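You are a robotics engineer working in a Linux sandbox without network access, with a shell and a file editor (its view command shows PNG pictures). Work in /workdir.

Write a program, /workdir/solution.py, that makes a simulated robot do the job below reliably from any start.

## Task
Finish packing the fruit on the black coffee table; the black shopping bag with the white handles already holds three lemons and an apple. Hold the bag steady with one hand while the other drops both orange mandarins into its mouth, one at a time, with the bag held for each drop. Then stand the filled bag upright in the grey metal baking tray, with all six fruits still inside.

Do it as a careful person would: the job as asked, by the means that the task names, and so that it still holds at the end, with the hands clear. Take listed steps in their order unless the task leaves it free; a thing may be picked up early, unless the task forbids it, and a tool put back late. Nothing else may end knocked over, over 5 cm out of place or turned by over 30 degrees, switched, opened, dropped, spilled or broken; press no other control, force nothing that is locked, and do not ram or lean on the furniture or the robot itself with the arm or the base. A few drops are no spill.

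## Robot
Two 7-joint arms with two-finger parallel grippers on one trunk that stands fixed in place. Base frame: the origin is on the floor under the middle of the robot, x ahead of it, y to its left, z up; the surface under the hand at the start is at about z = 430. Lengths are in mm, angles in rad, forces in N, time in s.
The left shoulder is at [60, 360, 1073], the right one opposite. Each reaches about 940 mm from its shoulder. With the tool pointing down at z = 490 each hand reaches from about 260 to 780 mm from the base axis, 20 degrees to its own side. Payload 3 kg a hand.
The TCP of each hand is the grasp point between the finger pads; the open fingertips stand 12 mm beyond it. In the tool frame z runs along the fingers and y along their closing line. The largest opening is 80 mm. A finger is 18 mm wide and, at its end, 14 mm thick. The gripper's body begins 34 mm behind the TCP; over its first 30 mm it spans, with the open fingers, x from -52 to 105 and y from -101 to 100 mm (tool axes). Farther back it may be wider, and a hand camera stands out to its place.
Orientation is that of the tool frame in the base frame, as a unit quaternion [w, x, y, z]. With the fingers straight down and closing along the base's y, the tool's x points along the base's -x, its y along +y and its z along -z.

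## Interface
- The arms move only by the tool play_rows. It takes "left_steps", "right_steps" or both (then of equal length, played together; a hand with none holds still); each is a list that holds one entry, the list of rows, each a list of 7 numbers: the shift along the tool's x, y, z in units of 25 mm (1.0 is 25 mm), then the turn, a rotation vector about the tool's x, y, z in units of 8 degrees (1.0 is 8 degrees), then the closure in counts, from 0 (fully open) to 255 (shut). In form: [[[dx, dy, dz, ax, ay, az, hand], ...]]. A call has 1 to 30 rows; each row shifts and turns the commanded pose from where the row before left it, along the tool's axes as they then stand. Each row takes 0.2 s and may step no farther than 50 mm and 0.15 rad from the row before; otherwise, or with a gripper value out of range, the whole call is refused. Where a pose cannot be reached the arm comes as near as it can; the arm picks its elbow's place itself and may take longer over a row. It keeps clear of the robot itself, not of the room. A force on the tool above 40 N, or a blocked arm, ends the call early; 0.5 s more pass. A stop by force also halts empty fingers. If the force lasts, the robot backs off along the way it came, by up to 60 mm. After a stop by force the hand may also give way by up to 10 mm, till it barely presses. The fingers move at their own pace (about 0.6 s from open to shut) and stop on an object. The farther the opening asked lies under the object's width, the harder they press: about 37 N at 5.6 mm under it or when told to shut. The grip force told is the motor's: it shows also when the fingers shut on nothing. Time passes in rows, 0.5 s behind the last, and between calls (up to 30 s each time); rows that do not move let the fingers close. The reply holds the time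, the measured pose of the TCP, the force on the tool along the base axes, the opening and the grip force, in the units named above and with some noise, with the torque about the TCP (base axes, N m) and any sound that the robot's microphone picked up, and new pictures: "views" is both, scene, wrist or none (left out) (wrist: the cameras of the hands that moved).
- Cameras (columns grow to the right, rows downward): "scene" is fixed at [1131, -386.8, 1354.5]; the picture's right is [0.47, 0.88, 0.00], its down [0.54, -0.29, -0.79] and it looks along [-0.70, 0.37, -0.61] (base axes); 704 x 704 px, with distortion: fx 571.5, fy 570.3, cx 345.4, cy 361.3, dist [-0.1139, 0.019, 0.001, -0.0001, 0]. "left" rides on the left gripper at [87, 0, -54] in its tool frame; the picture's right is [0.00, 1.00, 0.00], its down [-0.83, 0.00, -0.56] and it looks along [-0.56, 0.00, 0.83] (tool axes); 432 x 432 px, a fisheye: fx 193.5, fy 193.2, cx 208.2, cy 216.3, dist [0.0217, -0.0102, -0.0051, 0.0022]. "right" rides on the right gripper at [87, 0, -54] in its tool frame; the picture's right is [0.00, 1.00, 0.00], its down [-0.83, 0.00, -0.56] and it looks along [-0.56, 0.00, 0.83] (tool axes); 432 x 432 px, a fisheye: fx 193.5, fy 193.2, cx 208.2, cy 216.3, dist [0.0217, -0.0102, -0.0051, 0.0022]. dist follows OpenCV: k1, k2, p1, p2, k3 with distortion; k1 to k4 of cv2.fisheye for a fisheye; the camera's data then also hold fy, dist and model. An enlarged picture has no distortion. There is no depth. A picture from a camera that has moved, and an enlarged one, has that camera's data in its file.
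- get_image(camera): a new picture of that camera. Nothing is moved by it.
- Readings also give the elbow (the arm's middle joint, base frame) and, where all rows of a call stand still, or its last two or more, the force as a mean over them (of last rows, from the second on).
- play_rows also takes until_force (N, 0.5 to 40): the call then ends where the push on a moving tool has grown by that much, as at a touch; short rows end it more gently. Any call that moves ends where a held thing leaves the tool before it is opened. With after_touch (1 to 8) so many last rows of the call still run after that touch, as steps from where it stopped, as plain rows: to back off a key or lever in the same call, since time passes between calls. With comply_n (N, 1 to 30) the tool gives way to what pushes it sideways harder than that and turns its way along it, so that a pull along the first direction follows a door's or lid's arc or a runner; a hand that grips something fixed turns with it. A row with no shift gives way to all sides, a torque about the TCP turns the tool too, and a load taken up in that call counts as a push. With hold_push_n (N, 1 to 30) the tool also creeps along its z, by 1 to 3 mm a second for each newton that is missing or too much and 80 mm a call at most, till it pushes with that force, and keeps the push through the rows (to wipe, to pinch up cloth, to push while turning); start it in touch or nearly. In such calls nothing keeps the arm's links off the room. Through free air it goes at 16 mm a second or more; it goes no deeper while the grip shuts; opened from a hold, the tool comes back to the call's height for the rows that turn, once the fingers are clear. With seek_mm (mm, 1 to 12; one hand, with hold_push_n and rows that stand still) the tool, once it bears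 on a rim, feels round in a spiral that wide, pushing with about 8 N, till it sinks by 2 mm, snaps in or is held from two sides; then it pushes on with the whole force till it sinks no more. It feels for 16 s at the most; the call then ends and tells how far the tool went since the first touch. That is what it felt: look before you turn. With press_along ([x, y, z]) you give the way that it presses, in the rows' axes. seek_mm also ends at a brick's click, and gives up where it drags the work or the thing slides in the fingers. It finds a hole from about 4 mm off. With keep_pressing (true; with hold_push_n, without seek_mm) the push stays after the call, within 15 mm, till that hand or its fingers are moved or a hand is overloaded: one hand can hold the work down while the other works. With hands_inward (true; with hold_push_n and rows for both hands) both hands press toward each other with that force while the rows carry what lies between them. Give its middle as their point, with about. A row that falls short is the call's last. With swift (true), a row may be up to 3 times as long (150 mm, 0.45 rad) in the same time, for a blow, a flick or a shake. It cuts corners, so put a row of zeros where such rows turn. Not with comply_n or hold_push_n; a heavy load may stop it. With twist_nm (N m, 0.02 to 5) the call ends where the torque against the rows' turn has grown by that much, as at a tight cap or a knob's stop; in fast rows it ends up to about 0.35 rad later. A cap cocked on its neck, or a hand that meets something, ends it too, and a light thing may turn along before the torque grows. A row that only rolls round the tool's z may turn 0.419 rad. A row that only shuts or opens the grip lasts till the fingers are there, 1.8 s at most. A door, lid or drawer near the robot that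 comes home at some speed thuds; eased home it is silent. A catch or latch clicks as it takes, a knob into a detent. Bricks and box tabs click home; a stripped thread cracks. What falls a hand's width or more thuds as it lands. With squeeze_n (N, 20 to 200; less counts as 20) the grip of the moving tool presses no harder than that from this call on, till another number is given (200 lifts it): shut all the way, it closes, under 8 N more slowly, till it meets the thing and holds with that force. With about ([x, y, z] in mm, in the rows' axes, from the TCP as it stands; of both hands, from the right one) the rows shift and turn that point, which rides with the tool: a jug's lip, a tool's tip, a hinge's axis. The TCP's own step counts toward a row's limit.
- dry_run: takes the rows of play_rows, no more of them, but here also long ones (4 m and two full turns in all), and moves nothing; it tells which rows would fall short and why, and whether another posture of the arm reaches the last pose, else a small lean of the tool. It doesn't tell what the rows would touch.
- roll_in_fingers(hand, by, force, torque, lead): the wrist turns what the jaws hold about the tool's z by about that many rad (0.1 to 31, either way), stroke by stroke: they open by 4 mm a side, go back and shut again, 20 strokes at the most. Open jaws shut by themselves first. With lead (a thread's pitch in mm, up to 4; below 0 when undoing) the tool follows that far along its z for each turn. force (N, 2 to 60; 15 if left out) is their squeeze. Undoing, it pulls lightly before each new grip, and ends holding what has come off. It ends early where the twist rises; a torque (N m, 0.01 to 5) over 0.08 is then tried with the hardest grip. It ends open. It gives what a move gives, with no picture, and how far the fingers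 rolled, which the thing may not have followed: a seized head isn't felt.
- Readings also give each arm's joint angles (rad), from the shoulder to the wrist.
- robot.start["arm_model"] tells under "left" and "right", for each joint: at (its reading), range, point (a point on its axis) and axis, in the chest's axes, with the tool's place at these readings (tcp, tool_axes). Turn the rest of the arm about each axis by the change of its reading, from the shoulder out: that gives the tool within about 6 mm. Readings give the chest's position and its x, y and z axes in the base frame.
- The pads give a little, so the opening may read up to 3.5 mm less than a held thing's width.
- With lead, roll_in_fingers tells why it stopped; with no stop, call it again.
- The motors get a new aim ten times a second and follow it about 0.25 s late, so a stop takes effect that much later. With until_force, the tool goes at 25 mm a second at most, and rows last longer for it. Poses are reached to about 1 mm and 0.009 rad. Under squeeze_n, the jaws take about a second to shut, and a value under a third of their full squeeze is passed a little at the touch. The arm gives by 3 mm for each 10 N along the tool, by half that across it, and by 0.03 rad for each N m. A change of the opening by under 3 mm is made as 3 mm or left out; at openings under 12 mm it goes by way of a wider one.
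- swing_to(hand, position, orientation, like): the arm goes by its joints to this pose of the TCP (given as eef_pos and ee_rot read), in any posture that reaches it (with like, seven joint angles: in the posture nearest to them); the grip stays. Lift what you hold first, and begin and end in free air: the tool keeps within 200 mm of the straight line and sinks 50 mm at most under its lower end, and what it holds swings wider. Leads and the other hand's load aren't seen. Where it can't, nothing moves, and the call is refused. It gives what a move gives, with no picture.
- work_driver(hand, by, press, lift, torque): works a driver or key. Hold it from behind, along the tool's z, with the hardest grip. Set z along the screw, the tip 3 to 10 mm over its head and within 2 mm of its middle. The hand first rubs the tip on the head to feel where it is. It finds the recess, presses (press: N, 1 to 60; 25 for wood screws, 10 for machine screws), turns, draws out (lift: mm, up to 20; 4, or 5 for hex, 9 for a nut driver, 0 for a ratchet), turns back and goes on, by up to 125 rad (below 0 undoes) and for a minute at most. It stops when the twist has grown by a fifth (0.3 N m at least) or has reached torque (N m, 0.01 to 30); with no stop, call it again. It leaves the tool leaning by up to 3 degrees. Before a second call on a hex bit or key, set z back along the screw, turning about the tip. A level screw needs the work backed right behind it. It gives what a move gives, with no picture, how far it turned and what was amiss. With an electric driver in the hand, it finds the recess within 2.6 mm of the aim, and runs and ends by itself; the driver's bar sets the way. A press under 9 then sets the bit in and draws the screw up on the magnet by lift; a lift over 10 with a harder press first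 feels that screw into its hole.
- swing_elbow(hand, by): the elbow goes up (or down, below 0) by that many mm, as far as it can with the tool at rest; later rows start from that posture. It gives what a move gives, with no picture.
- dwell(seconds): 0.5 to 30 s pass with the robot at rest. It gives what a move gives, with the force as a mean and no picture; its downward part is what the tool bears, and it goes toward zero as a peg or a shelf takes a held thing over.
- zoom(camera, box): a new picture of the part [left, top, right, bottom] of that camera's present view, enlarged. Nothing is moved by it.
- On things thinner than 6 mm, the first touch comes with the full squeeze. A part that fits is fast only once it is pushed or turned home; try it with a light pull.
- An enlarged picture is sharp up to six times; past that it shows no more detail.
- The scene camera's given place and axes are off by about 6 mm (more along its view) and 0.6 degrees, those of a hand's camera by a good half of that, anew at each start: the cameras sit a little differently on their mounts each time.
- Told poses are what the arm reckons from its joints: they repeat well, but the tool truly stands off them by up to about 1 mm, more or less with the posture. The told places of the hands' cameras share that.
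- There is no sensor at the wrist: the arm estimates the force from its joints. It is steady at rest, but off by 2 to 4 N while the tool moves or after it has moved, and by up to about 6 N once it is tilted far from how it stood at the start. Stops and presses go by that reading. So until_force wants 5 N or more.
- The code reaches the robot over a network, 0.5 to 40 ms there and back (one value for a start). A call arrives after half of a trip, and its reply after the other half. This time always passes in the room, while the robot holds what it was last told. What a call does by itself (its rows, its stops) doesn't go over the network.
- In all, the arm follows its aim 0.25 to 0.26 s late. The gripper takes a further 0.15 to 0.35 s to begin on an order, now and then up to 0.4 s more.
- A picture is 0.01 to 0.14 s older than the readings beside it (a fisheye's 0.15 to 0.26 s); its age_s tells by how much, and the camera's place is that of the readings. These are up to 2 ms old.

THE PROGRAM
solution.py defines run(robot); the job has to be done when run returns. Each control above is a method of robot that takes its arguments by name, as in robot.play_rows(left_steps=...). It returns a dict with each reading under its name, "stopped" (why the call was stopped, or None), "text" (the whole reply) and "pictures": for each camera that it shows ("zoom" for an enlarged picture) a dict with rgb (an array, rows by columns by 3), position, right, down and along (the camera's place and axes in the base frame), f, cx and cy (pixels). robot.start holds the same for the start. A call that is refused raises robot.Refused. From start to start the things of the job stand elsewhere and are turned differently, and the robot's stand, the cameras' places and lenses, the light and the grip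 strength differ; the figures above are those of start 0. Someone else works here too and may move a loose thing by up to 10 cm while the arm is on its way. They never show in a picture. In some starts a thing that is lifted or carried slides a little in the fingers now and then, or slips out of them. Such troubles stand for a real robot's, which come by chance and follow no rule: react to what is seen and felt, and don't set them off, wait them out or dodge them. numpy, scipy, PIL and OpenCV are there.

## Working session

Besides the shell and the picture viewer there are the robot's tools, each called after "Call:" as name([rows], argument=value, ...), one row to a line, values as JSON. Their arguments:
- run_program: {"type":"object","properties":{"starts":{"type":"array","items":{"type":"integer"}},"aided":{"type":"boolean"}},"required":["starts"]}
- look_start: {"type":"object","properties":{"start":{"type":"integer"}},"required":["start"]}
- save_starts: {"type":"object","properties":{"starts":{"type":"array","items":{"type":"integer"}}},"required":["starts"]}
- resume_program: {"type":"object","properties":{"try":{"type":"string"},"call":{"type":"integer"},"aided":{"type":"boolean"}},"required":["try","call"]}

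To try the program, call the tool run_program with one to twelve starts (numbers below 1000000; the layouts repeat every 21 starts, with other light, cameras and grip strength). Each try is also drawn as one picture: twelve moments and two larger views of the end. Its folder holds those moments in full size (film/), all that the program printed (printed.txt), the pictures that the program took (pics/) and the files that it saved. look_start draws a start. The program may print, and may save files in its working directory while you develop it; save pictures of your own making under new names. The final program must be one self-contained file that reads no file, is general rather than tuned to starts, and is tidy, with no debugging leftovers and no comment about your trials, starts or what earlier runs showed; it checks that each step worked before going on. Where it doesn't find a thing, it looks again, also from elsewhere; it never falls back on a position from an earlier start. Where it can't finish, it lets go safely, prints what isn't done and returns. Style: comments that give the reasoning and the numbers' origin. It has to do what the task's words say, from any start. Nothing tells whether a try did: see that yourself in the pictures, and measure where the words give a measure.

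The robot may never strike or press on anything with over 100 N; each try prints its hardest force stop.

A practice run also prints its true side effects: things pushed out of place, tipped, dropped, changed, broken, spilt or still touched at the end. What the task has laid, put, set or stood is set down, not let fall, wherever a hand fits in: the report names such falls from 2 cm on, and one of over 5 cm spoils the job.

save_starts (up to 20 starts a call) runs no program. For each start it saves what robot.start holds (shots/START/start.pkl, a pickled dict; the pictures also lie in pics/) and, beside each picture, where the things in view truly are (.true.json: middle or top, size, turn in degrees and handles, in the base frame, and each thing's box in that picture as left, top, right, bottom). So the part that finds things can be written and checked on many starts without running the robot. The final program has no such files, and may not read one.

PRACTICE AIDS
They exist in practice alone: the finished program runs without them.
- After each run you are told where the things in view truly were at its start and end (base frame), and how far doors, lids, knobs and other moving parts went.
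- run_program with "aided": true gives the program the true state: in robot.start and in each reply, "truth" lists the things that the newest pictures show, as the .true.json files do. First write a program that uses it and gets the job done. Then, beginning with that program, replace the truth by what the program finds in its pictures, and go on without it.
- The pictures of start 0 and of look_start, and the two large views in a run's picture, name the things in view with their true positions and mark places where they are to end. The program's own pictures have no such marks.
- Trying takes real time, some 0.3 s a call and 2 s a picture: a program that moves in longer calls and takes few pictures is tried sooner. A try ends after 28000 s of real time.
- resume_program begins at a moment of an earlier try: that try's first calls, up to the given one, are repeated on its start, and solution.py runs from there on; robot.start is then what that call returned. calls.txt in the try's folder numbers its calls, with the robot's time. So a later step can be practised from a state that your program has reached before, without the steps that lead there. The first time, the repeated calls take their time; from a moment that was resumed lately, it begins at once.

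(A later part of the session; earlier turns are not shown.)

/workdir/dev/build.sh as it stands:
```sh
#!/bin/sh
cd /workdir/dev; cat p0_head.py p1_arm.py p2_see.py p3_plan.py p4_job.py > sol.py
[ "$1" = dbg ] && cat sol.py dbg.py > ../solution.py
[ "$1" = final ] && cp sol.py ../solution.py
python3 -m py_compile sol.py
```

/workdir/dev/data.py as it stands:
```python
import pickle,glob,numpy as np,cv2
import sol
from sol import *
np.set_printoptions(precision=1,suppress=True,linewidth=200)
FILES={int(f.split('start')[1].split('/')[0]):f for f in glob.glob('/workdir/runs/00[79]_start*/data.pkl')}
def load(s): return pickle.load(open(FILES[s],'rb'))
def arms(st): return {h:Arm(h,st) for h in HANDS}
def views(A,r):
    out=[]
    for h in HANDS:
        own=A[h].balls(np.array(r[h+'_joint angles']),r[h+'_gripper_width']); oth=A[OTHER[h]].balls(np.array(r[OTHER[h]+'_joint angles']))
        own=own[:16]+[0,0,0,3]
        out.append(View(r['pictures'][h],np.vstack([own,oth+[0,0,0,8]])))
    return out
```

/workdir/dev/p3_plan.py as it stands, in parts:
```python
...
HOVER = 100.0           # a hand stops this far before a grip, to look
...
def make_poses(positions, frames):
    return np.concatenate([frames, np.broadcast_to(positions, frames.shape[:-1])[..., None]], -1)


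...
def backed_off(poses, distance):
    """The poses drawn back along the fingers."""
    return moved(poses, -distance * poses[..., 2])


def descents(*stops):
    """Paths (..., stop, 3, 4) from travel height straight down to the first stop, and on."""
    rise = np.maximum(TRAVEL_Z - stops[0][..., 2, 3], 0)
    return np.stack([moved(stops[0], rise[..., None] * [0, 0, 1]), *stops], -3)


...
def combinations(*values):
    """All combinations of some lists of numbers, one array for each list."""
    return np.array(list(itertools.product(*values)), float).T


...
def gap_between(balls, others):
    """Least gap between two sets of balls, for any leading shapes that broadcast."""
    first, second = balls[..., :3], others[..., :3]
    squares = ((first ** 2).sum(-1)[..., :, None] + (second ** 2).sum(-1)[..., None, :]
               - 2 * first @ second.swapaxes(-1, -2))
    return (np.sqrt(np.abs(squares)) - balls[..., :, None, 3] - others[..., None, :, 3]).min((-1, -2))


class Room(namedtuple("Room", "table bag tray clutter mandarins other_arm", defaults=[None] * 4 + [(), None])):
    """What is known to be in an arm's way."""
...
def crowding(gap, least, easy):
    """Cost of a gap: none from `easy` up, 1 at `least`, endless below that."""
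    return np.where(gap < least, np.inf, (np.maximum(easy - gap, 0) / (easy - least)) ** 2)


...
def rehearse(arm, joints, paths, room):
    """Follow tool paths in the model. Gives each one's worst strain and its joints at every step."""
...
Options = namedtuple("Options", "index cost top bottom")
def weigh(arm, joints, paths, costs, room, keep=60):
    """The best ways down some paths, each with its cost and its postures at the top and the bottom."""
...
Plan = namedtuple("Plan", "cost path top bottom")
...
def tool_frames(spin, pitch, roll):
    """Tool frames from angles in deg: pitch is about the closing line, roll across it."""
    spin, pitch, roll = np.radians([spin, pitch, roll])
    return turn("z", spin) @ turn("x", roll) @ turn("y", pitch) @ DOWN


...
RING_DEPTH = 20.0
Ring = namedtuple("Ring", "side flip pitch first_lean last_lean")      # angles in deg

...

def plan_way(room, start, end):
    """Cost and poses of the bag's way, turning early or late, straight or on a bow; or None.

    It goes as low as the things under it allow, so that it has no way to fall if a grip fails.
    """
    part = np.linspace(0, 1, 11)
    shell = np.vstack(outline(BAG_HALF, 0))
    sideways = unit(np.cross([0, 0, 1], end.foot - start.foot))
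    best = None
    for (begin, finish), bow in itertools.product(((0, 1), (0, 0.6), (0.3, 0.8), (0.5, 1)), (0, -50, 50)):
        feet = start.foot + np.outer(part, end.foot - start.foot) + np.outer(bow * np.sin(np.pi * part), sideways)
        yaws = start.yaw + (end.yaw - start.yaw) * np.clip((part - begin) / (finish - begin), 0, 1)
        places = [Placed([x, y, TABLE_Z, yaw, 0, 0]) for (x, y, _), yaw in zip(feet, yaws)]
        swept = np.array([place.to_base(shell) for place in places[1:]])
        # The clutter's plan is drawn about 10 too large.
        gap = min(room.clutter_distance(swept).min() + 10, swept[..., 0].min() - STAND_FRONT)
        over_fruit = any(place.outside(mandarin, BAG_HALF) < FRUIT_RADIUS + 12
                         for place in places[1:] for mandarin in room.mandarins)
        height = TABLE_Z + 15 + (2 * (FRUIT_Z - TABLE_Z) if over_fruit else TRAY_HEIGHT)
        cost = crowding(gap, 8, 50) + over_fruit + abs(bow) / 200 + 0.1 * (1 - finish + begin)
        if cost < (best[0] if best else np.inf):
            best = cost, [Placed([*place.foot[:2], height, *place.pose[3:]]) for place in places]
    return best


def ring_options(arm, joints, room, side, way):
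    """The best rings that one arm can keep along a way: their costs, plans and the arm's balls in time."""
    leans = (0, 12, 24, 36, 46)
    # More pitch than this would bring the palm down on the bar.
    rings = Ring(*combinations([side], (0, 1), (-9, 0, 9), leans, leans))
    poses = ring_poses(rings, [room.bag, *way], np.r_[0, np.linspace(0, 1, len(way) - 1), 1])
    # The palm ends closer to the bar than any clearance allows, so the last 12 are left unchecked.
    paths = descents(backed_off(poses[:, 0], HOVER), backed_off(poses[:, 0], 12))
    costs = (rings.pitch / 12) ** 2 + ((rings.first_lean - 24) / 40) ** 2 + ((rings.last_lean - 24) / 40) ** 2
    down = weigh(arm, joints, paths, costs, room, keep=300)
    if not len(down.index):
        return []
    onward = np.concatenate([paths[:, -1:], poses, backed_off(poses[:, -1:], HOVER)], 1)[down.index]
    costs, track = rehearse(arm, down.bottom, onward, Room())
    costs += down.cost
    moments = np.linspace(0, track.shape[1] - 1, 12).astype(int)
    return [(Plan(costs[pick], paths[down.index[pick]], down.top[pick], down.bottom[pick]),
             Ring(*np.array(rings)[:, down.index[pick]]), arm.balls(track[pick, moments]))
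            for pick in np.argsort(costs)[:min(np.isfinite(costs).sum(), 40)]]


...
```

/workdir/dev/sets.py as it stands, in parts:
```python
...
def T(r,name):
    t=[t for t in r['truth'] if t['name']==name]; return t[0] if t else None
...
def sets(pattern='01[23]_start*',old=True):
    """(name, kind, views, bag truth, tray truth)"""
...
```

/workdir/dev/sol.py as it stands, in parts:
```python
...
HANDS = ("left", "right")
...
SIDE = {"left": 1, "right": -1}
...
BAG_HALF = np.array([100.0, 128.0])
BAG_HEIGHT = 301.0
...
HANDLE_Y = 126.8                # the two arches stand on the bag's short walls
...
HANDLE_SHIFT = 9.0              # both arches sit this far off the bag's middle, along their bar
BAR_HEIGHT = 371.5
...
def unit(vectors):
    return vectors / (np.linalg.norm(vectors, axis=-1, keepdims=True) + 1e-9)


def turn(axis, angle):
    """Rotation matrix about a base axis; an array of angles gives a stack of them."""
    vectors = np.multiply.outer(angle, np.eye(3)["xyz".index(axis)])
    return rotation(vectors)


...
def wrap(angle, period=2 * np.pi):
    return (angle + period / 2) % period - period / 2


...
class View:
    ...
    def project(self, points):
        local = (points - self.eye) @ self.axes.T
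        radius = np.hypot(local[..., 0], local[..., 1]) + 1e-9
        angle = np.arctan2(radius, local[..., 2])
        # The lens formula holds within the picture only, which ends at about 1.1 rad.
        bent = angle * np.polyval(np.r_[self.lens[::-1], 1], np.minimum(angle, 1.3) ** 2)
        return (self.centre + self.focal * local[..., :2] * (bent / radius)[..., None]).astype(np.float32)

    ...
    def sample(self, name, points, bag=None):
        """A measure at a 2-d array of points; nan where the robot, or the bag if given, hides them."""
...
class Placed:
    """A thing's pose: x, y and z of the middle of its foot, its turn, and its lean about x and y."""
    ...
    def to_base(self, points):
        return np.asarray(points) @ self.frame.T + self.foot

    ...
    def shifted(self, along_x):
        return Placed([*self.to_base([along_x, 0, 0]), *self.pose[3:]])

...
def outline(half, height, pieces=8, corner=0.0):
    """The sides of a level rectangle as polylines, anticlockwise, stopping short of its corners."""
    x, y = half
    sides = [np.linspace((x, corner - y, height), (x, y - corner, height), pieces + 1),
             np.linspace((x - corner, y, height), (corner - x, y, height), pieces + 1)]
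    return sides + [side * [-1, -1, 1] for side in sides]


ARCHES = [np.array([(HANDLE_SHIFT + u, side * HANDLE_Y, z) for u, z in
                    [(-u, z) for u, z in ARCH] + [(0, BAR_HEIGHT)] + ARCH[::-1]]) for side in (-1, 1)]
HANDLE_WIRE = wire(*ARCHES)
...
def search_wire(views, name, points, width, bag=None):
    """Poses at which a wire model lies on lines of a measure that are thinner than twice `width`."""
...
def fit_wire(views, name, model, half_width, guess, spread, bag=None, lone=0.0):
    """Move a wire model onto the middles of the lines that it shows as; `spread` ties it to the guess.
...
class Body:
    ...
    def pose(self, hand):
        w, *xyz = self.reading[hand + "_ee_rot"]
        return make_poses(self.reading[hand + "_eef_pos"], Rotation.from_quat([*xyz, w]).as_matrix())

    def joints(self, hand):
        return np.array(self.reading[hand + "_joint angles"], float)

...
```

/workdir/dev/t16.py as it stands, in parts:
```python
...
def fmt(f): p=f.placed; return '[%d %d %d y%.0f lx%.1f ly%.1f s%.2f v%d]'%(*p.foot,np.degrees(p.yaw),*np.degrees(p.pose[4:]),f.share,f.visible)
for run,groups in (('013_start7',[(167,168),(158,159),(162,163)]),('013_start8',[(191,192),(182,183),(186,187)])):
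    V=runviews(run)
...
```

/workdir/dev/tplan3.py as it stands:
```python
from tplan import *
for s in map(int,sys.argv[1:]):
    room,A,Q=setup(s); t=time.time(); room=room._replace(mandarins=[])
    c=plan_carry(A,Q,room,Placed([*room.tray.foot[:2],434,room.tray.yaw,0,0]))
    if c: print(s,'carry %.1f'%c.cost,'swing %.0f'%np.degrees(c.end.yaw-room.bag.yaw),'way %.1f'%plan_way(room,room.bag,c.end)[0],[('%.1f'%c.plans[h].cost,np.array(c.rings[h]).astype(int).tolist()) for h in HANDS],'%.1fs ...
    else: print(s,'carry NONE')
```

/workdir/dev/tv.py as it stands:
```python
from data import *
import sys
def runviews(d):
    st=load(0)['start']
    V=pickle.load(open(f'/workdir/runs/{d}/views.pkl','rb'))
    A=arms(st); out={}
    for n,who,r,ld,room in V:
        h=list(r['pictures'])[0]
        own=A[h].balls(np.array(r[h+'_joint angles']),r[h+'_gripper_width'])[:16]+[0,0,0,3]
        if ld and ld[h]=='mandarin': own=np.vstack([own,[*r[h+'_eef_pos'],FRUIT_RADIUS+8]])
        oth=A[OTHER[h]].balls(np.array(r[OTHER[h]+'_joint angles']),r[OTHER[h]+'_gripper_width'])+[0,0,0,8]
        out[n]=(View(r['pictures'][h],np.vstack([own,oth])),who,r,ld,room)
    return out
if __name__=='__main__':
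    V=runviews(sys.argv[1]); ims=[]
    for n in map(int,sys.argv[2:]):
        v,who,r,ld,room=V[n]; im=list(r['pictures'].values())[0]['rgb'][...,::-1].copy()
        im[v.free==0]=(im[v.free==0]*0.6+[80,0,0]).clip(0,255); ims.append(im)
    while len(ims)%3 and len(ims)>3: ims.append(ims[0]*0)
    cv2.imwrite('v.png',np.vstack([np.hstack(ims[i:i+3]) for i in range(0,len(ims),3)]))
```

```bash
cd /workdir/dev && python3 - <<'E'
s=open('p3_plan.py').read()
a=s.index('Ring = namedtuple'); b=s.index('def plan_way')
s=s[:a]+'''# Which bar, where along it, which way round, and the tool's tilts (deg) at the way's start and end.
Ring = namedtuple("Ring", "side along flip first_lean last_lean last_pitch")


def ring_poses(ring, places, parts):
    """Poses (..., place, 3, 4) of a hand round a bar. It turns about the bar as the way goes on."""
    poses = []
    for place, part in zip(places, parts):
        lean = ring.first_lean + part * (ring.last_lean - ring.first_lean)
        frames = tool_frames(0 * lean, part * ring.last_pitch, -ring.side * lean) @ turn("z", np.pi * ring.flip)
        bar = np.stack([ring.along, ring.side * HANDLE_Y, BAR_HEIGHT + 0 * lean], -1)
        poses.append(backed_off(make_poses(place.to_base(bar), place.frame @ frames), -RING_DEPTH))
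    return np.stack(poses, -3)


'''+s[b:]
a=s.index('def ring_options')
s=s[:a]+'''def ring_options(arm, joints, room, side, along, way):
    """The best rings that one arm can keep along a way, each with its plan and the arm's balls in time."""
    leans = (0, 15, 30, 45)
    starts = combinations([side], [along], (0, 1), leans, [0], [0])
    grips = ring_poses(Ring(*starts), [room.bag], [0])[:, 0]
    # The palm ends closer to the bar than any clearance allows, so the last 12 are left unchecked.
    paths = descents(backed_off(grips, HOVER), backed_off(grips, 12))
    down = weigh(arm, joints, paths, ((Ring(*starts).first_lean - 25) / 40) ** 2, room)
    if not len(down.index):
        return []
    # More pitch than this would bring the palm down on the bar.
    start, last_lean, last_pitch = combinations(range(len(down.index)), leans, (-18, -9, 0, 9, 18))
    down = Options(*(values[start.astype(int)] for values in down))
    rings = Ring(*starts[:4, down.index], last_lean, last_pitch)
    poses = ring_poses(rings, [room.bag, *way], np.r_[0, np.linspace(0, 1, len(way) - 1), 1])
    onward = np.concatenate([paths[down.index, -1:], poses, backed_off(poses[:, -1:], HOVER)], 1)
    costs, track = rehearse(arm, down.bottom, onward, Room())
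    costs += down.cost + ((last_lean - 25) / 40) ** 2 + (last_pitch / 11) ** 2
    moments = np.linspace(0, track.shape[1] - 1, 12).astype(int)
    return [(Plan(costs[pick], paths[down.index[pick]], down.top[pick], down.bottom[pick]),
             Ring(*np.array(rings)[:, pick]), arm.balls(track[pick, moments]))
            for pick in np.argsort(costs)[:min(np.isfinite(costs).sum(), 50)]]


Carry = namedtuple("Carry", "cost end plans rings")


def plan_carry(arms, joints, room, goal):
    """Rings round both handles that both arms can keep all the way to a goal, either way round."""
    bag = room.bag
    nearest = wrap(goal.yaw - bag.yaw, np.pi)
    best = Carry(np.inf, None, None, None)
    # Rings that are staggered about the bag's middle still balance it, and help an arm that is at its reach.
    for stagger, swing, left_side in itertools.product((0, -24, 24), (nearest, nearest - np.copysign(np.pi, nearest)),
                                                       (1, -1)):
        end = Placed([*goal.foot, bag.yaw + swing, 0, 0])
        crossed = any(place.frame[1, 1] * left_side < -0.6 for place in (bag, end))
        if crossed or abs(swing) > np.radians(135) or (stagger and best.cost < 5):
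            continue
        way_cost, way = plan_way(room, bag, end)
        options = [ring_options(arms[hand], joints[hand], room, left_side * SIDE[hand], stagger * SIDE[hand],
                                [*way, end]) if way else [] for hand in HANDS]
        for pair in itertools.product(*options):
            plans, rings, balls = zip(*pair)
            cost = way_cost + abs(stagger) / 16 + plans[0].cost + plans[1].cost
            if cost < best.cost:
                cost += 3 * crowding(gap_between(*balls).min(), 20, 80)
            if cost < best.cost:
                best = Carry(cost, end, dict(zip(HANDS, plans)), dict(zip(HANDS, rings)))
    return best if best.end else None
'''
s=s.replace("""    best = None
    for (begin, finish)""","""    best = np.inf, None
    for (begin, finish)""").replace("if cost < (best[0] if best else np.inf):","if cost < best[0]:").replace("straight or on a bow; or None.","straight or on a bow.")
open('p3_plan.py','w').write(s)
E
./build.sh; python3 tplan3.py $(seq 0 20)
```

```text
0 carry 5.0 swing -9 way 0.0 [('3.2', [1, 0, 0, 45, 30, 0]), ('1.7', [-1, 0, 0, 15, 30, 0])] 0.9s
1 carry 3.5 swing 7 way 0.0 [('1.8', [1, 0, 0, 15, 30, 0]), ('1.7', [-1, 0, 0, 30, 30, 0])] 1.2s
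2 carry 3.6 swing -7 way 0.0 [('1.9', [1, 0, 0, 30, 30, 0]), ('1.7', [-1, 0, 0, 15, 30, 0])] 1.0s
3 carry 3.6 swing 0 way 0.0 [('1.8', [1, 0, 0, 15, 30, 0]), ('1.8', [-1, 0, 0, 30, 30, 0])] 1.2s
4 carry 6.2 swing 89 way 0.0 [('2.3', [1, 0, 1, 0, 15, 0]), ('2.2', [-1, 0, 0, 45, 30, 0])] 4.3s
5 carry 4.4 swing 67 way 0.0 [('2.6', [1, 0, 0, 30, 15, 9]), ('1.7', [-1, 0, 0, 15, 30, 0])] 1.7s
6 carry 7.2 swing 84 way 0.0 [('2.8', [1, 24, 1, 0, 30, 0]), ('2.3', [-1, -24, 0, 45, 15, 0])] 4.9s
7 carry 3.6 swing 8 way 0.0 [('1.9', [1, 0, 0, 30, 30, 0]), ('1.7', [-1, 0, 0, 15, 30, 0])] 0.9s
8 carry 3.4 swing 6 way 0.0 [('1.7', [-1, 0, 1, 30, 30, 0]), ('1.7', [1, 0, 1, 15, 30, 0])] 0.9s
9 carry 3.5 swing 0 way 0.0 [('1.8', [1, 0, 0, 15, 30, 0]), ('1.7', [-1, 0, 0, 30, 30, 0])] 1.1s
10 carry 3.6 swing -6 way 0.0 [('1.9', [1, 0, 0, 30, 30, 0]), ('1.7', [-1, 0, 0, 15, 30, 0])] 1.0s
11 carry 3.5 swing 0 way 0.0 [('1.8', [1, 0, 0, 15, 30, 0]), ('1.7', [-1, 0, 0, 30, 30, 0])] 1.1s
12 carry 5.5 swing 96 way 0.0 [('3.7', [1, 0, 1, 0, 30, 9]), ('1.8', [-1, 0, 0, 30, 15, 0])] 4.5s
13 carry 12.8 swing -81 way 0.0 [('5.0', [1, 0, 0, 45, 15, -9]), ('7.2', [-1, 0, 1, 0, 0, -18])] 3.3s
14 carry 3.6 swing -15 way 0.0 [('1.9', [1, 0, 0, 30, 30, 0]), ('1.7', [-1, 0, 0, 15, 30, 0])] 1.0s
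15 carry 6.0 swing 92 way 0.0 [('3.0', [1, 0, 1, 0, 30, 0]), ('2.1', [-1, 0, 0, 45, 15, 0])] 4.4s
16 carry 3.6 swing 0 way 0.0 [('1.8', [1, 0, 0, 15, 30, 0]), ('1.8', [-1, 0, 0, 30, 30, 0])] 1.2s
17 carry 8.2 swing 105 way 0.0 [('4.3', [1, 24, 1, 0, 15, 9]), ('1.7', [-1, -24, 0, 15, 15, 0])] 4.0s
18 carry NONE
19 carry 7.0 swing -36 way 0.0 [('3.7', [1, -24, 0, 45, 30, -9]), ('1.8', [-1, 24, 0, 15, 30, 0])] 2.6s
20 carry 3.6 swing 0 way 0.0 [('1.9', [1, 0, 0, 30, 30, 0]), ('1.7', [-1, 0, 0, 15, 30, 0])] 1.1s
```

```bash
cd /workdir/dev && sed -i 's/leans = (0, 15, 30, 45)/leans = (-30, -15, 0, 15, 30, 45)/' p3_plan.py && ./build.sh && python3 tplan3.py 4 5 6 12 13 15 17 18 19; python3 - <<'E'
from tplan import *
for s in range(21):
    d=load(s); T=d['T']; tb=T['shopping bag'][0]; tt=T['baking sheet'][0]
    print(s,tb['centre'][:2],tb['yaw'],tt['centre'][:2],round(wrap(tt['yaw']+90,180)),sorted({tuple(t['centre'][:2]) for t in T['mandarin']}),[(k,v[0]['centre'][:2]) for k,v in T.items() if k not in('shopping bag','baking sheet','mandarin','lemon','apple')])
E
```

```text
4 carry 4.5 swing 89 way 0.0 [('2.7', [1, 0, 1, 0, 0, 0]), ('1.8', [-1, 0, 0, 30, 30, 0])] 3.9s
5 carry 4.4 swing 67 way 0.0 [('2.6', [1, 0, 0, 30, 15, 9]), ('1.7', [-1, 0, 0, 15, 30, 0])] 3.5s
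6 carry 4.9 swing 84 way 0.0 [('3.1', [1, 0, 1, 0, 30, 0]), ('1.8', [-1, 0, 0, 30, 15, 0])] 3.8s
12 carry 5.5 swing 96 way 0.0 [('3.7', [1, 0, 1, 0, 30, 9]), ('1.8', [-1, 0, 0, 30, 15, 0])] 11.7s
13 carry 11.6 swing -81 way 0.0 [('5.0', [1, 0, 0, 45, 15, -9]), ('4.5', [-1, 0, 0, 15, -15, 0])] 8.4s
15 carry 5.2 swing 92 way 0.0 [('3.0', [1, 0, 1, 0, 30, 0]), ('1.8', [-1, 0, 0, 30, 15, 0])] 11.5s
17 carry 7.8 swing 105 way 0.0 [('4.1', [1, 24, 1, -15, 15, 9]), ('1.8', [-1, -24, 0, 30, 15, 0])] 10.5s
18 carry 9.1 swing 102 way 0.0 [('5.2', [1, 24, 1, -15, 15, 0]), ('1.9', [-1, -24, 0, 30, 15, 0])] 8.8s
19 carry 7.0 swing -36 way 0.0 [('3.7', [1, -24, 0, 45, 30, -9]), ('1.8', [-1, 24, 0, 15, 30, 0])] 6.3s
0 [371.0, 180.0] 0.0 [581.0, -319.0] -9 [(289.0, -79.0), (464.0, -14.0)] []
1 [499.0, 180.0] 0.0 [603.0, -350.0] 7 [(413.0, -24.0), (529.0, -72.0)] []
2 [440.0, 283.0] 0.0 [629.0, -242.0] -7 [(401.0, 90.0), (590.0, 87.0)] []
3 [491.0, 180.0] 0.0 [541.0, -260.0] 0 [(348.0, -38.0), (585.0, -31.0)] []
4 [472.0, 130.0] 0.0 [445.0, -297.0] 89 [(496.0, -81.0), (631.0, -81.0)] []
5 [440.0, 318.0] 0.0 [583.0, -251.0] 67 [(383.0, 22.0), (528.0, 67.0)] []
6 [440.0, 294.0] 0.0 [574.0, -137.0] 84 [(359.0, 94.0), (580.0, 54.0)] []
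7 [440.0, 314.0] 0.0 [578.0, -284.0] 8 [(385.0, 116.0), (598.0, 227.0)] []
8 [691.0, -280.0] 180.0 [587.0, 251.0] 6 [(522.0, -185.0), (605.0, -89.0)] []
9 [486.0, 230.0] 0.0 [536.0, -210.0] 0 [(527.0, 30.0), (616.0, 21.0)] []
10 [440.0, 330.0] 0.0 [527.0, -328.0] -6 [(377.0, 121.0), (600.0, 19.0)] []
11 [504.0, 180.0] 0.0 [554.0, -260.0] 0 [(436.0, -23.0), (644.0, -60.0)] []
12 [440.0, 224.0] 0.0 [568.0, -295.0] -84 [(343.0, 23.0), (557.0, -32.0)] []
13 [333.0, 230.0] 0.0 [457.0, -258.0] -81 [(370.0, 36.0), (544.0, -25.0)] []
14 [440.0, 289.0] 0.0 [586.0, -207.0] -15 [(433.0, 78.0), (612.0, 47.0)] []
15 [440.0, 299.0] 0.0 [607.0, -213.0] -88 [(346.0, 92.0), (586.0, 106.0)] []
16 [482.0, 130.0] 0.0 [532.0, -310.0] 0 [(507.0, -72.0), (671.0, -60.0)] []
17 [395.0, 180.0] 0.0 [529.0, -365.0] -75 [(353.0, -29.0), (588.0, 19.0)] []
18 [356.0, 230.0] 0.0 [505.0, -318.0] -78 [(301.0, 41.0), (484.0, 36.0)] []
19 [399.0, 180.0] 0.0 [565.0, -360.0] -36 [(359.0, -29.0), (546.0, 15.0)] []
20 [440.0, 243.0] 0.0 [490.0, -197.0] 0 [(357.0, 57.0), (541.0, 54.0)] []
```

```bash
cd /workdir/dev && cat > t18.py <<'E'
from sets import *
def fmt(f): p=f.placed; return '[%d %d %d y%.0f lx%.1f ly%.1f s%.2f m%.2f]'%(*p.foot,np.degrees(p.yaw),*np.degrees(p.pose[4:]),f.share,miss())
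def miss():
    st,of,seen=fit_wire.info
    return np.where(st>.08,np.minimum(abs(of),5),5)[seen].mean()
def tilted(b,lx,ly):
    top=b.to_base([0,0,350]); p=Placed([0,0,0,b.yaw,lx,ly]); return Placed([*(top-p.to_base([0,0,350])),b.yaw,lx,ly])
for run,groups in (('013_start7',[(167,168),(167,168,171),(158,159),(162,163)]),('013_start8',[(191,192),(182,183),(186,187)])):
    V=runviews(run)
    for g in groups:
        vs=[V[n][0] for n in g]; t=T(V[g[0]][2],'shopping bag')
        G=search_wire(vs,"white",HANDLE_WIRE[0]-[HANDLE_SHIFT,0,0],16)
        guess=min(G,key=lambda x:np.linalg.norm(x.foot[:2]-t['centre'][:2])).shifted(-9)
        print(run,g,t['centre'],t['yaw'],t['tilt'],G.index(min(G,key=lambda x:np.linalg.norm(x.foot[:2]-t['centre'][:2]))))
        print('   ',' '.join(fmt(fit_wire(vs,"white",HANDLE_WIRE,7,tilted(guess,a,b),[60,60,15,.3,.2,.2])) for a,b in ((0,0),(.09,0),(-.09,0),(0,.09),(0,-.09))))
E
python3 t18.py; python3 tv.py 013_start7 167 168 158 159 162 163
```

```text
013_start7 (167, 168) [534.0, -68.0, 633.0] 8.0 6 0
    [536 -53 435 y8 lx-2.0 ly-0.5 s0.83 m1.82] [535 -50 434 y8 lx-1.7 ly-0.4 s0.83 m1.91] [535 -56 435 y8 lx-2.4 ly-0.3 s0.88 m1.89] [530 -53 435 y8 lx-2.1 ly0.6 s0.83 m1.95] [544 -52 435 y8 lx-1.9 ly-2.0 s0.88 m1.95]
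013_start7 (167, 168, 171) [534.0, -68.0, 633.0] 8.0 6 0
    [537 -53 434 y8 lx-2.0 ly-0.7 s0.83 m1.98] [537 -55 435 y8 lx-2.4 ly-0.6 s0.92 m1.98] [535 -95 441 y9 lx-7.6 ly0.3 s0.96 m2.58] [527 -56 435 y8 lx-2.6 ly1.2 s0.92 m2.06] [545 -56 436 y8 lx-2.4 ly-2.0 s0.92 m2.00]
013_start7 (158, 159) [534.0, -68.0, 633.0] 8.0 6 1
    [556 -82 439 y9 lx-5.9 ly-3.6 s1.00 m2.06] [560 -82 439 y9 lx-5.8 ly-4.3 s1.00 m2.04] [559 -82 439 y9 lx-5.8 ly-4.1 s1.00 m1.98] [559 -82 439 y9 lx-5.8 ly-4.1 s1.00 m1.94] [560 -80 439 y9 lx-5.6 ly-4.4 s0.96 m2.10]
013_start7 (162, 163) [534.0, -68.0, 633.0] 8.0 6 0
    [567 -86 439 y9 lx-6.2 ly-4.7 s1.00 m2.31] [566 -87 439 y9 lx-6.3 ly-4.4 s1.00 m2.52] [567 -85 439 y9 lx-6.2 ly-4.6 s1.00 m2.31] [565 -86 439 y9 lx-6.2 ly-4.2 s1.00 m2.33] [571 -86 439 y9 lx-6.1 ly-5.5 s1.00 m2.28]
013_start8 (191, 192) [641.0, 17.0, 632.0] -176.0 6 1
    [622 6 438 y2 lx-1.7 ly-0.1 s0.92 m2.29] [623 7 438 y1 lx-1.7 ly-0.0 s0.96 m2.29] [619 3 438 y2 lx-2.4 ly0.5 s0.92 m2.50] [606 3 438 y1 lx-2.7 ly3.2 s0.92 m2.35] [638 8 437 y1 lx-1.5 ly-2.5 s0.92 m2.62]
013_start8 (182, 183) [641.0, 17.0, 632.0] -176.0 6 0
    [626 28 438 y4 lx4.7 ly-0.5 s0.96 m1.98] [629 28 438 y4 lx4.7 ly-1.0 s0.96 m2.02] [629 29 438 y4 lx4.8 ly-1.1 s0.96 m1.96] [627 29 438 y4 lx4.8 ly-0.8 s0.96 m1.90] [631 29 438 y4 lx4.9 ly-1.4 s0.96 m1.88]
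013_start8 (186, 187) [641.0, 17.0, 632.0] -176.0 6 0
    [631 29 440 y3 lx4.9 ly-1.4 s0.75 m2.42] [627 26 438 y3 lx4.4 ly-0.6 s0.79 m2.48] [629 26 437 y3 lx4.4 ly-1.0 s0.79 m2.42] [627 26 438 y3 lx4.3 ly-0.5 s0.83 m2.45] [639 30 439 y3 lx5.0 ly-2.7 s0.79 m2.38]
```

View /workdir/dev/v.png

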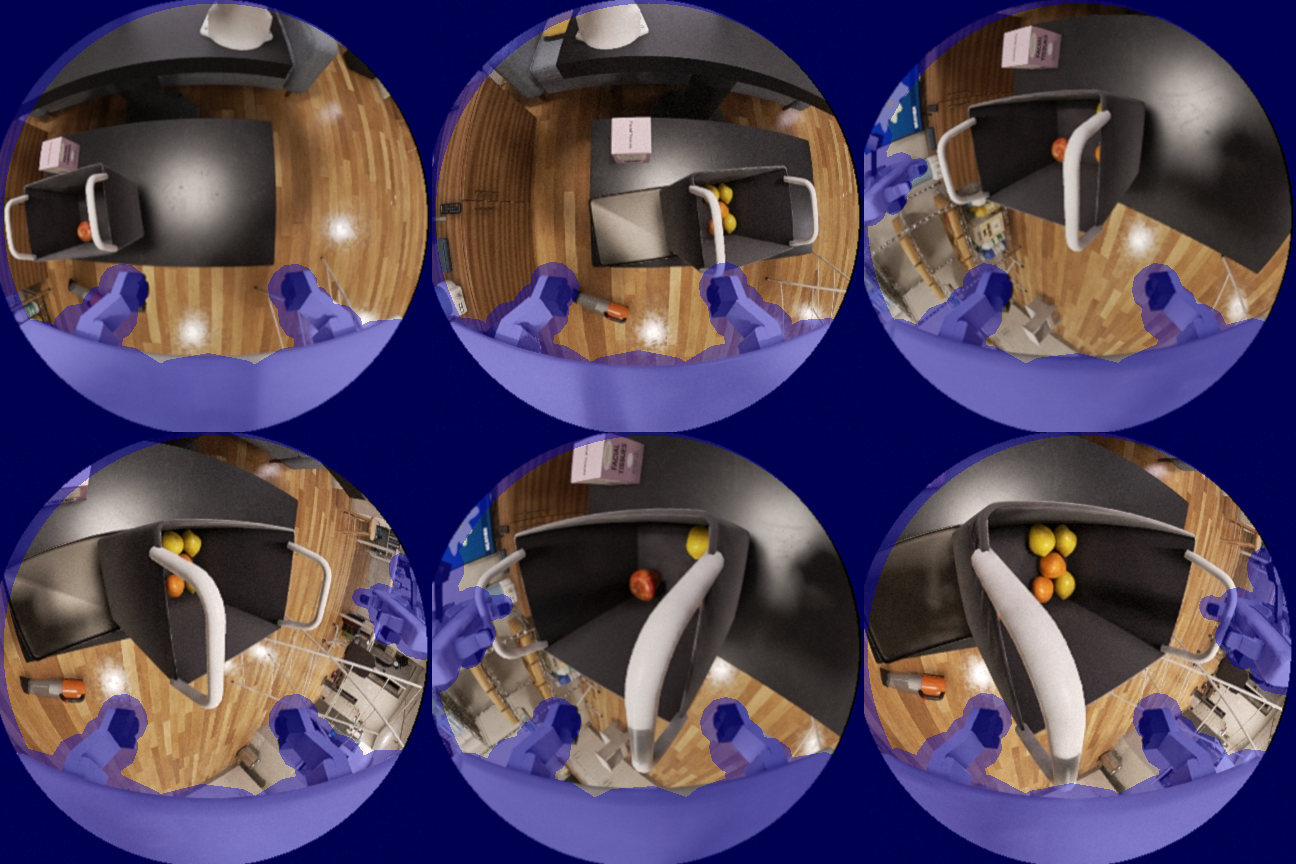

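```bash
cd /workdir/dev && cat > t19.py <<'E'
from sets import *
V=runviews('013_start7')
def draw(n,poses,z=4):
    v,_,r,_,_=V[n]; im=list(r['pictures'].values())[0]['rgb'][...,::-1]
    c=v.project(poses[0].to_base([0,0,330])).astype(int); x0,y0=np.clip(c-80,0,432-160)
    im=cv2.resize(im[y0:y0+160,x0:x0+160],None,fx=z,fy=z,interpolation=cv2.INTER_CUBIC)
    for p,col in zip(poses,[(0,255,0),(0,0,255)]):
        for a in ARCHES+outline(BAG_HALF-2,BAG_HEIGHT): cv2.polylines(im,[((v.project(p.to_base(a))-[x0,y0]+.5)*z).astype(np.int32)],False,col,1)
    return im
P=[Placed([559,-82,439,np.radians(9),*np.radians([-5.8,-4.1])]),Placed([536,-53,435,np.radians(8),*np.radians([-2,-.5])])]
cv2.imwrite('v.png',np.hstack([draw(167,P),draw(168,P)]))
E
python3 t19.py
```

```text
(no output)
```

View /workdir/dev/v.png

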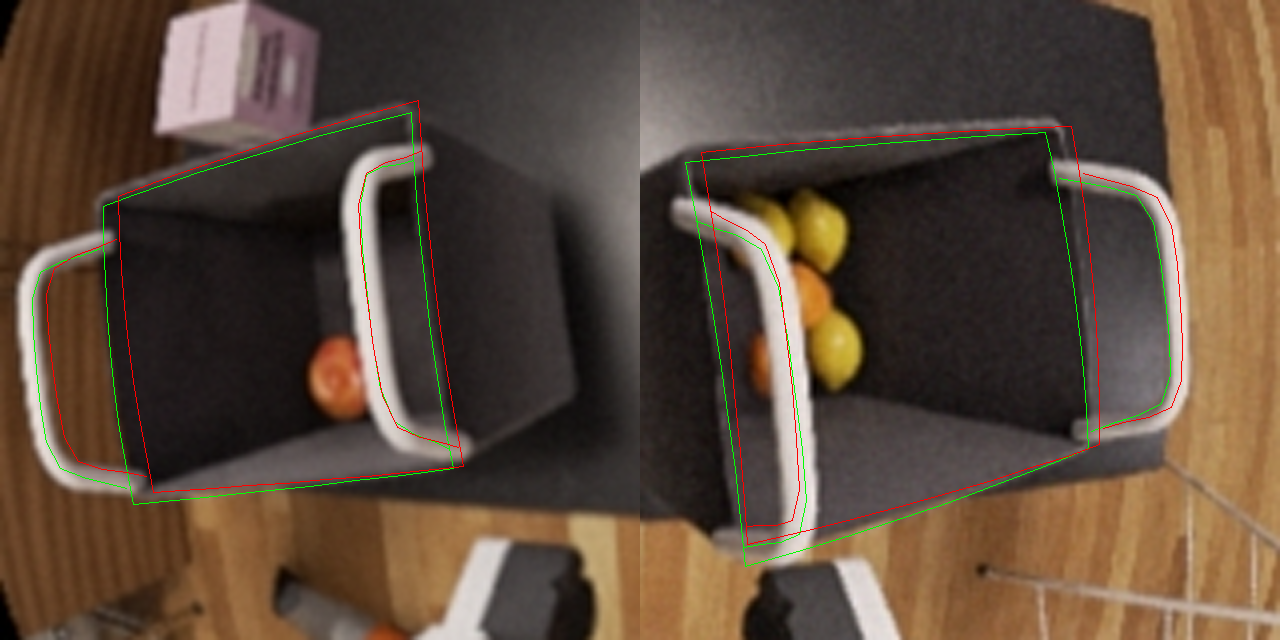

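```bash
cd /workdir/dev && cat > t20.py <<'E'
from sets import *
pts,dirs=HANDLE_WIRE; N=[[] for _ in pts]
for name,kind,vs,b,t in sets(old=False):
    if kind not in('hover','grip','other','survey'): continue
    for v in vs:
        mid=b.to_base(pts); nrm=unit(np.cross(mid-v.eye,dirs@b.frame.T)); span=np.arange(-18,19)
        prof=v.sample('white',mid[:,None]+span[:,None]*nrm[:,None]); sl=prof[:,4:]-prof[:,:-4]
        for i in range(len(pts)):
            if not np.isfinite(sl[i]).all(): continue
            a=sl[i][:16].argmax(); c=17+(-sl[i][17:]).argmax()
            if min(sl[i][a],-sl[i][c])>.25: N[i].append([*(b.frame.T@nrm[i]),(a+c)/2-16,c-a,np.linalg.norm(mid[i]-v.eye)])
for i,n in enumerate(N):
    n=np.array(n); w=np.minimum(250/n[:,5],1)
    x=least_squares(lambda x:np.r_[w*(n[:,:3]@x-n[:,3]),.3*x],np.zeros(3),loss='soft_l1').x
    print(i,pts[i],len(n),x,'res %.1f'%np.median(abs(n[:,:3]@x-n[:,3])),'width',np.percentile(n[:,4],[25,50,75]))
E
python3 t20.py
```

```text
0 [ -66.  -126.8  313. ] 125 [ 0.9 -0.6 -0.3] res 2.2 width [14. 15. 16.]
1 [ -60.  -126.8  332.5] 116 [-0.7 -0.8  0.2] res 2.1 width [14. 15. 16.]
2 [ -53.  -126.8  352.5] 118 [-1.3 -0.3  0.5] res 2.2 width [14. 15. 16.]
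3 [ -41.  -126.8  366.2] 121 [-0.4 -1.2  0.7] res 2.5 width [13. 14. 15.]
4 [ -22.5 -126.8  371. ] 109 [-0.  -2.3  0.1] res 1.9 width [14. 15. 16.]
5 [  -1.5 -126.8  371.5] 103 [ 0.  -1.6 -0.1] res 2.2 width [14. 15. 16.]
6 [  19.5 -126.8  371.5] 102 [ 0. -1. -0.] res 2.4 width [14. 15. 16.]
7 [  40.5 -126.8  371. ] 112 [ 0.  -1.6  0.5] res 2.0 width [14. 15. 17.]
8 [  59.  -126.8  366.2] 104 [ 0.6 -1.6  1.1] res 2.4 width [14. 16. 17.]
9 [  71.  -126.8  352.5] 96 [1.2 1.5 0.5] res 1.9 width [15. 16. 18.]
10 [  78.  -126.8  332.5] 89 [ 0.6 -0.6  0.2] res 2.0 width [15. 16. 18.]
11 [  84.  -126.8  313. ] 95 [-0.2 -0.6 -0.1] res 2.0 width [15. 16. 17.]
12 [-66.  126.8 313. ] 128 [ 0.4  1.7 -0.1] res 1.5 width [12. 15. 16.]
13 [-60.  126.8 332.5] 119 [-0.7  1.2  0.2] res 1.5 width [12. 15. 16.]
14 [-53.  126.8 352.5] 117 [-1.3  1.1  0.5] res 2.2 width [12. 14. 16.]
15 [-41.  126.8 366.2] 106 [-0.5  1.5  0.9] res 2.1 width [12. 13. 15.]
16 [-22.5 126.8 371. ] 100 [-0.   1.6  0.5] res 1.7 width [12. 13. 14.]
17 [ -1.5 126.8 371.5] 81 [ 0.   1.3 -0.2] res 1.7 width [12. 14. 15.]
18 [ 19.5 126.8 371.5] 80 [0.  1.3 0.1] res 1.1 width [13. 14. 15.]
19 [ 40.5 126.8 371. ] 96 [0.  1.5 0.8] res 1.4 width [12. 14. 15.]
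20 [ 59.  126.8 366.2] 89 [1.1 1.4 2.3] res 1.3 width [12. 13. 15.]
21 [ 71.  126.8 352.5] 76 [2.8 0.6 0.9] res 2.0 width [11. 14. 17.]
22 [ 78.  126.8 332.5] 99 [1.7 0.3 0.4] res 1.7 width [13.  15.  16.5]
23 [ 84.  126.8 313. ] 114 [1.1 1.1 0.3] res 1.5 width [14. 15. 16.]
```

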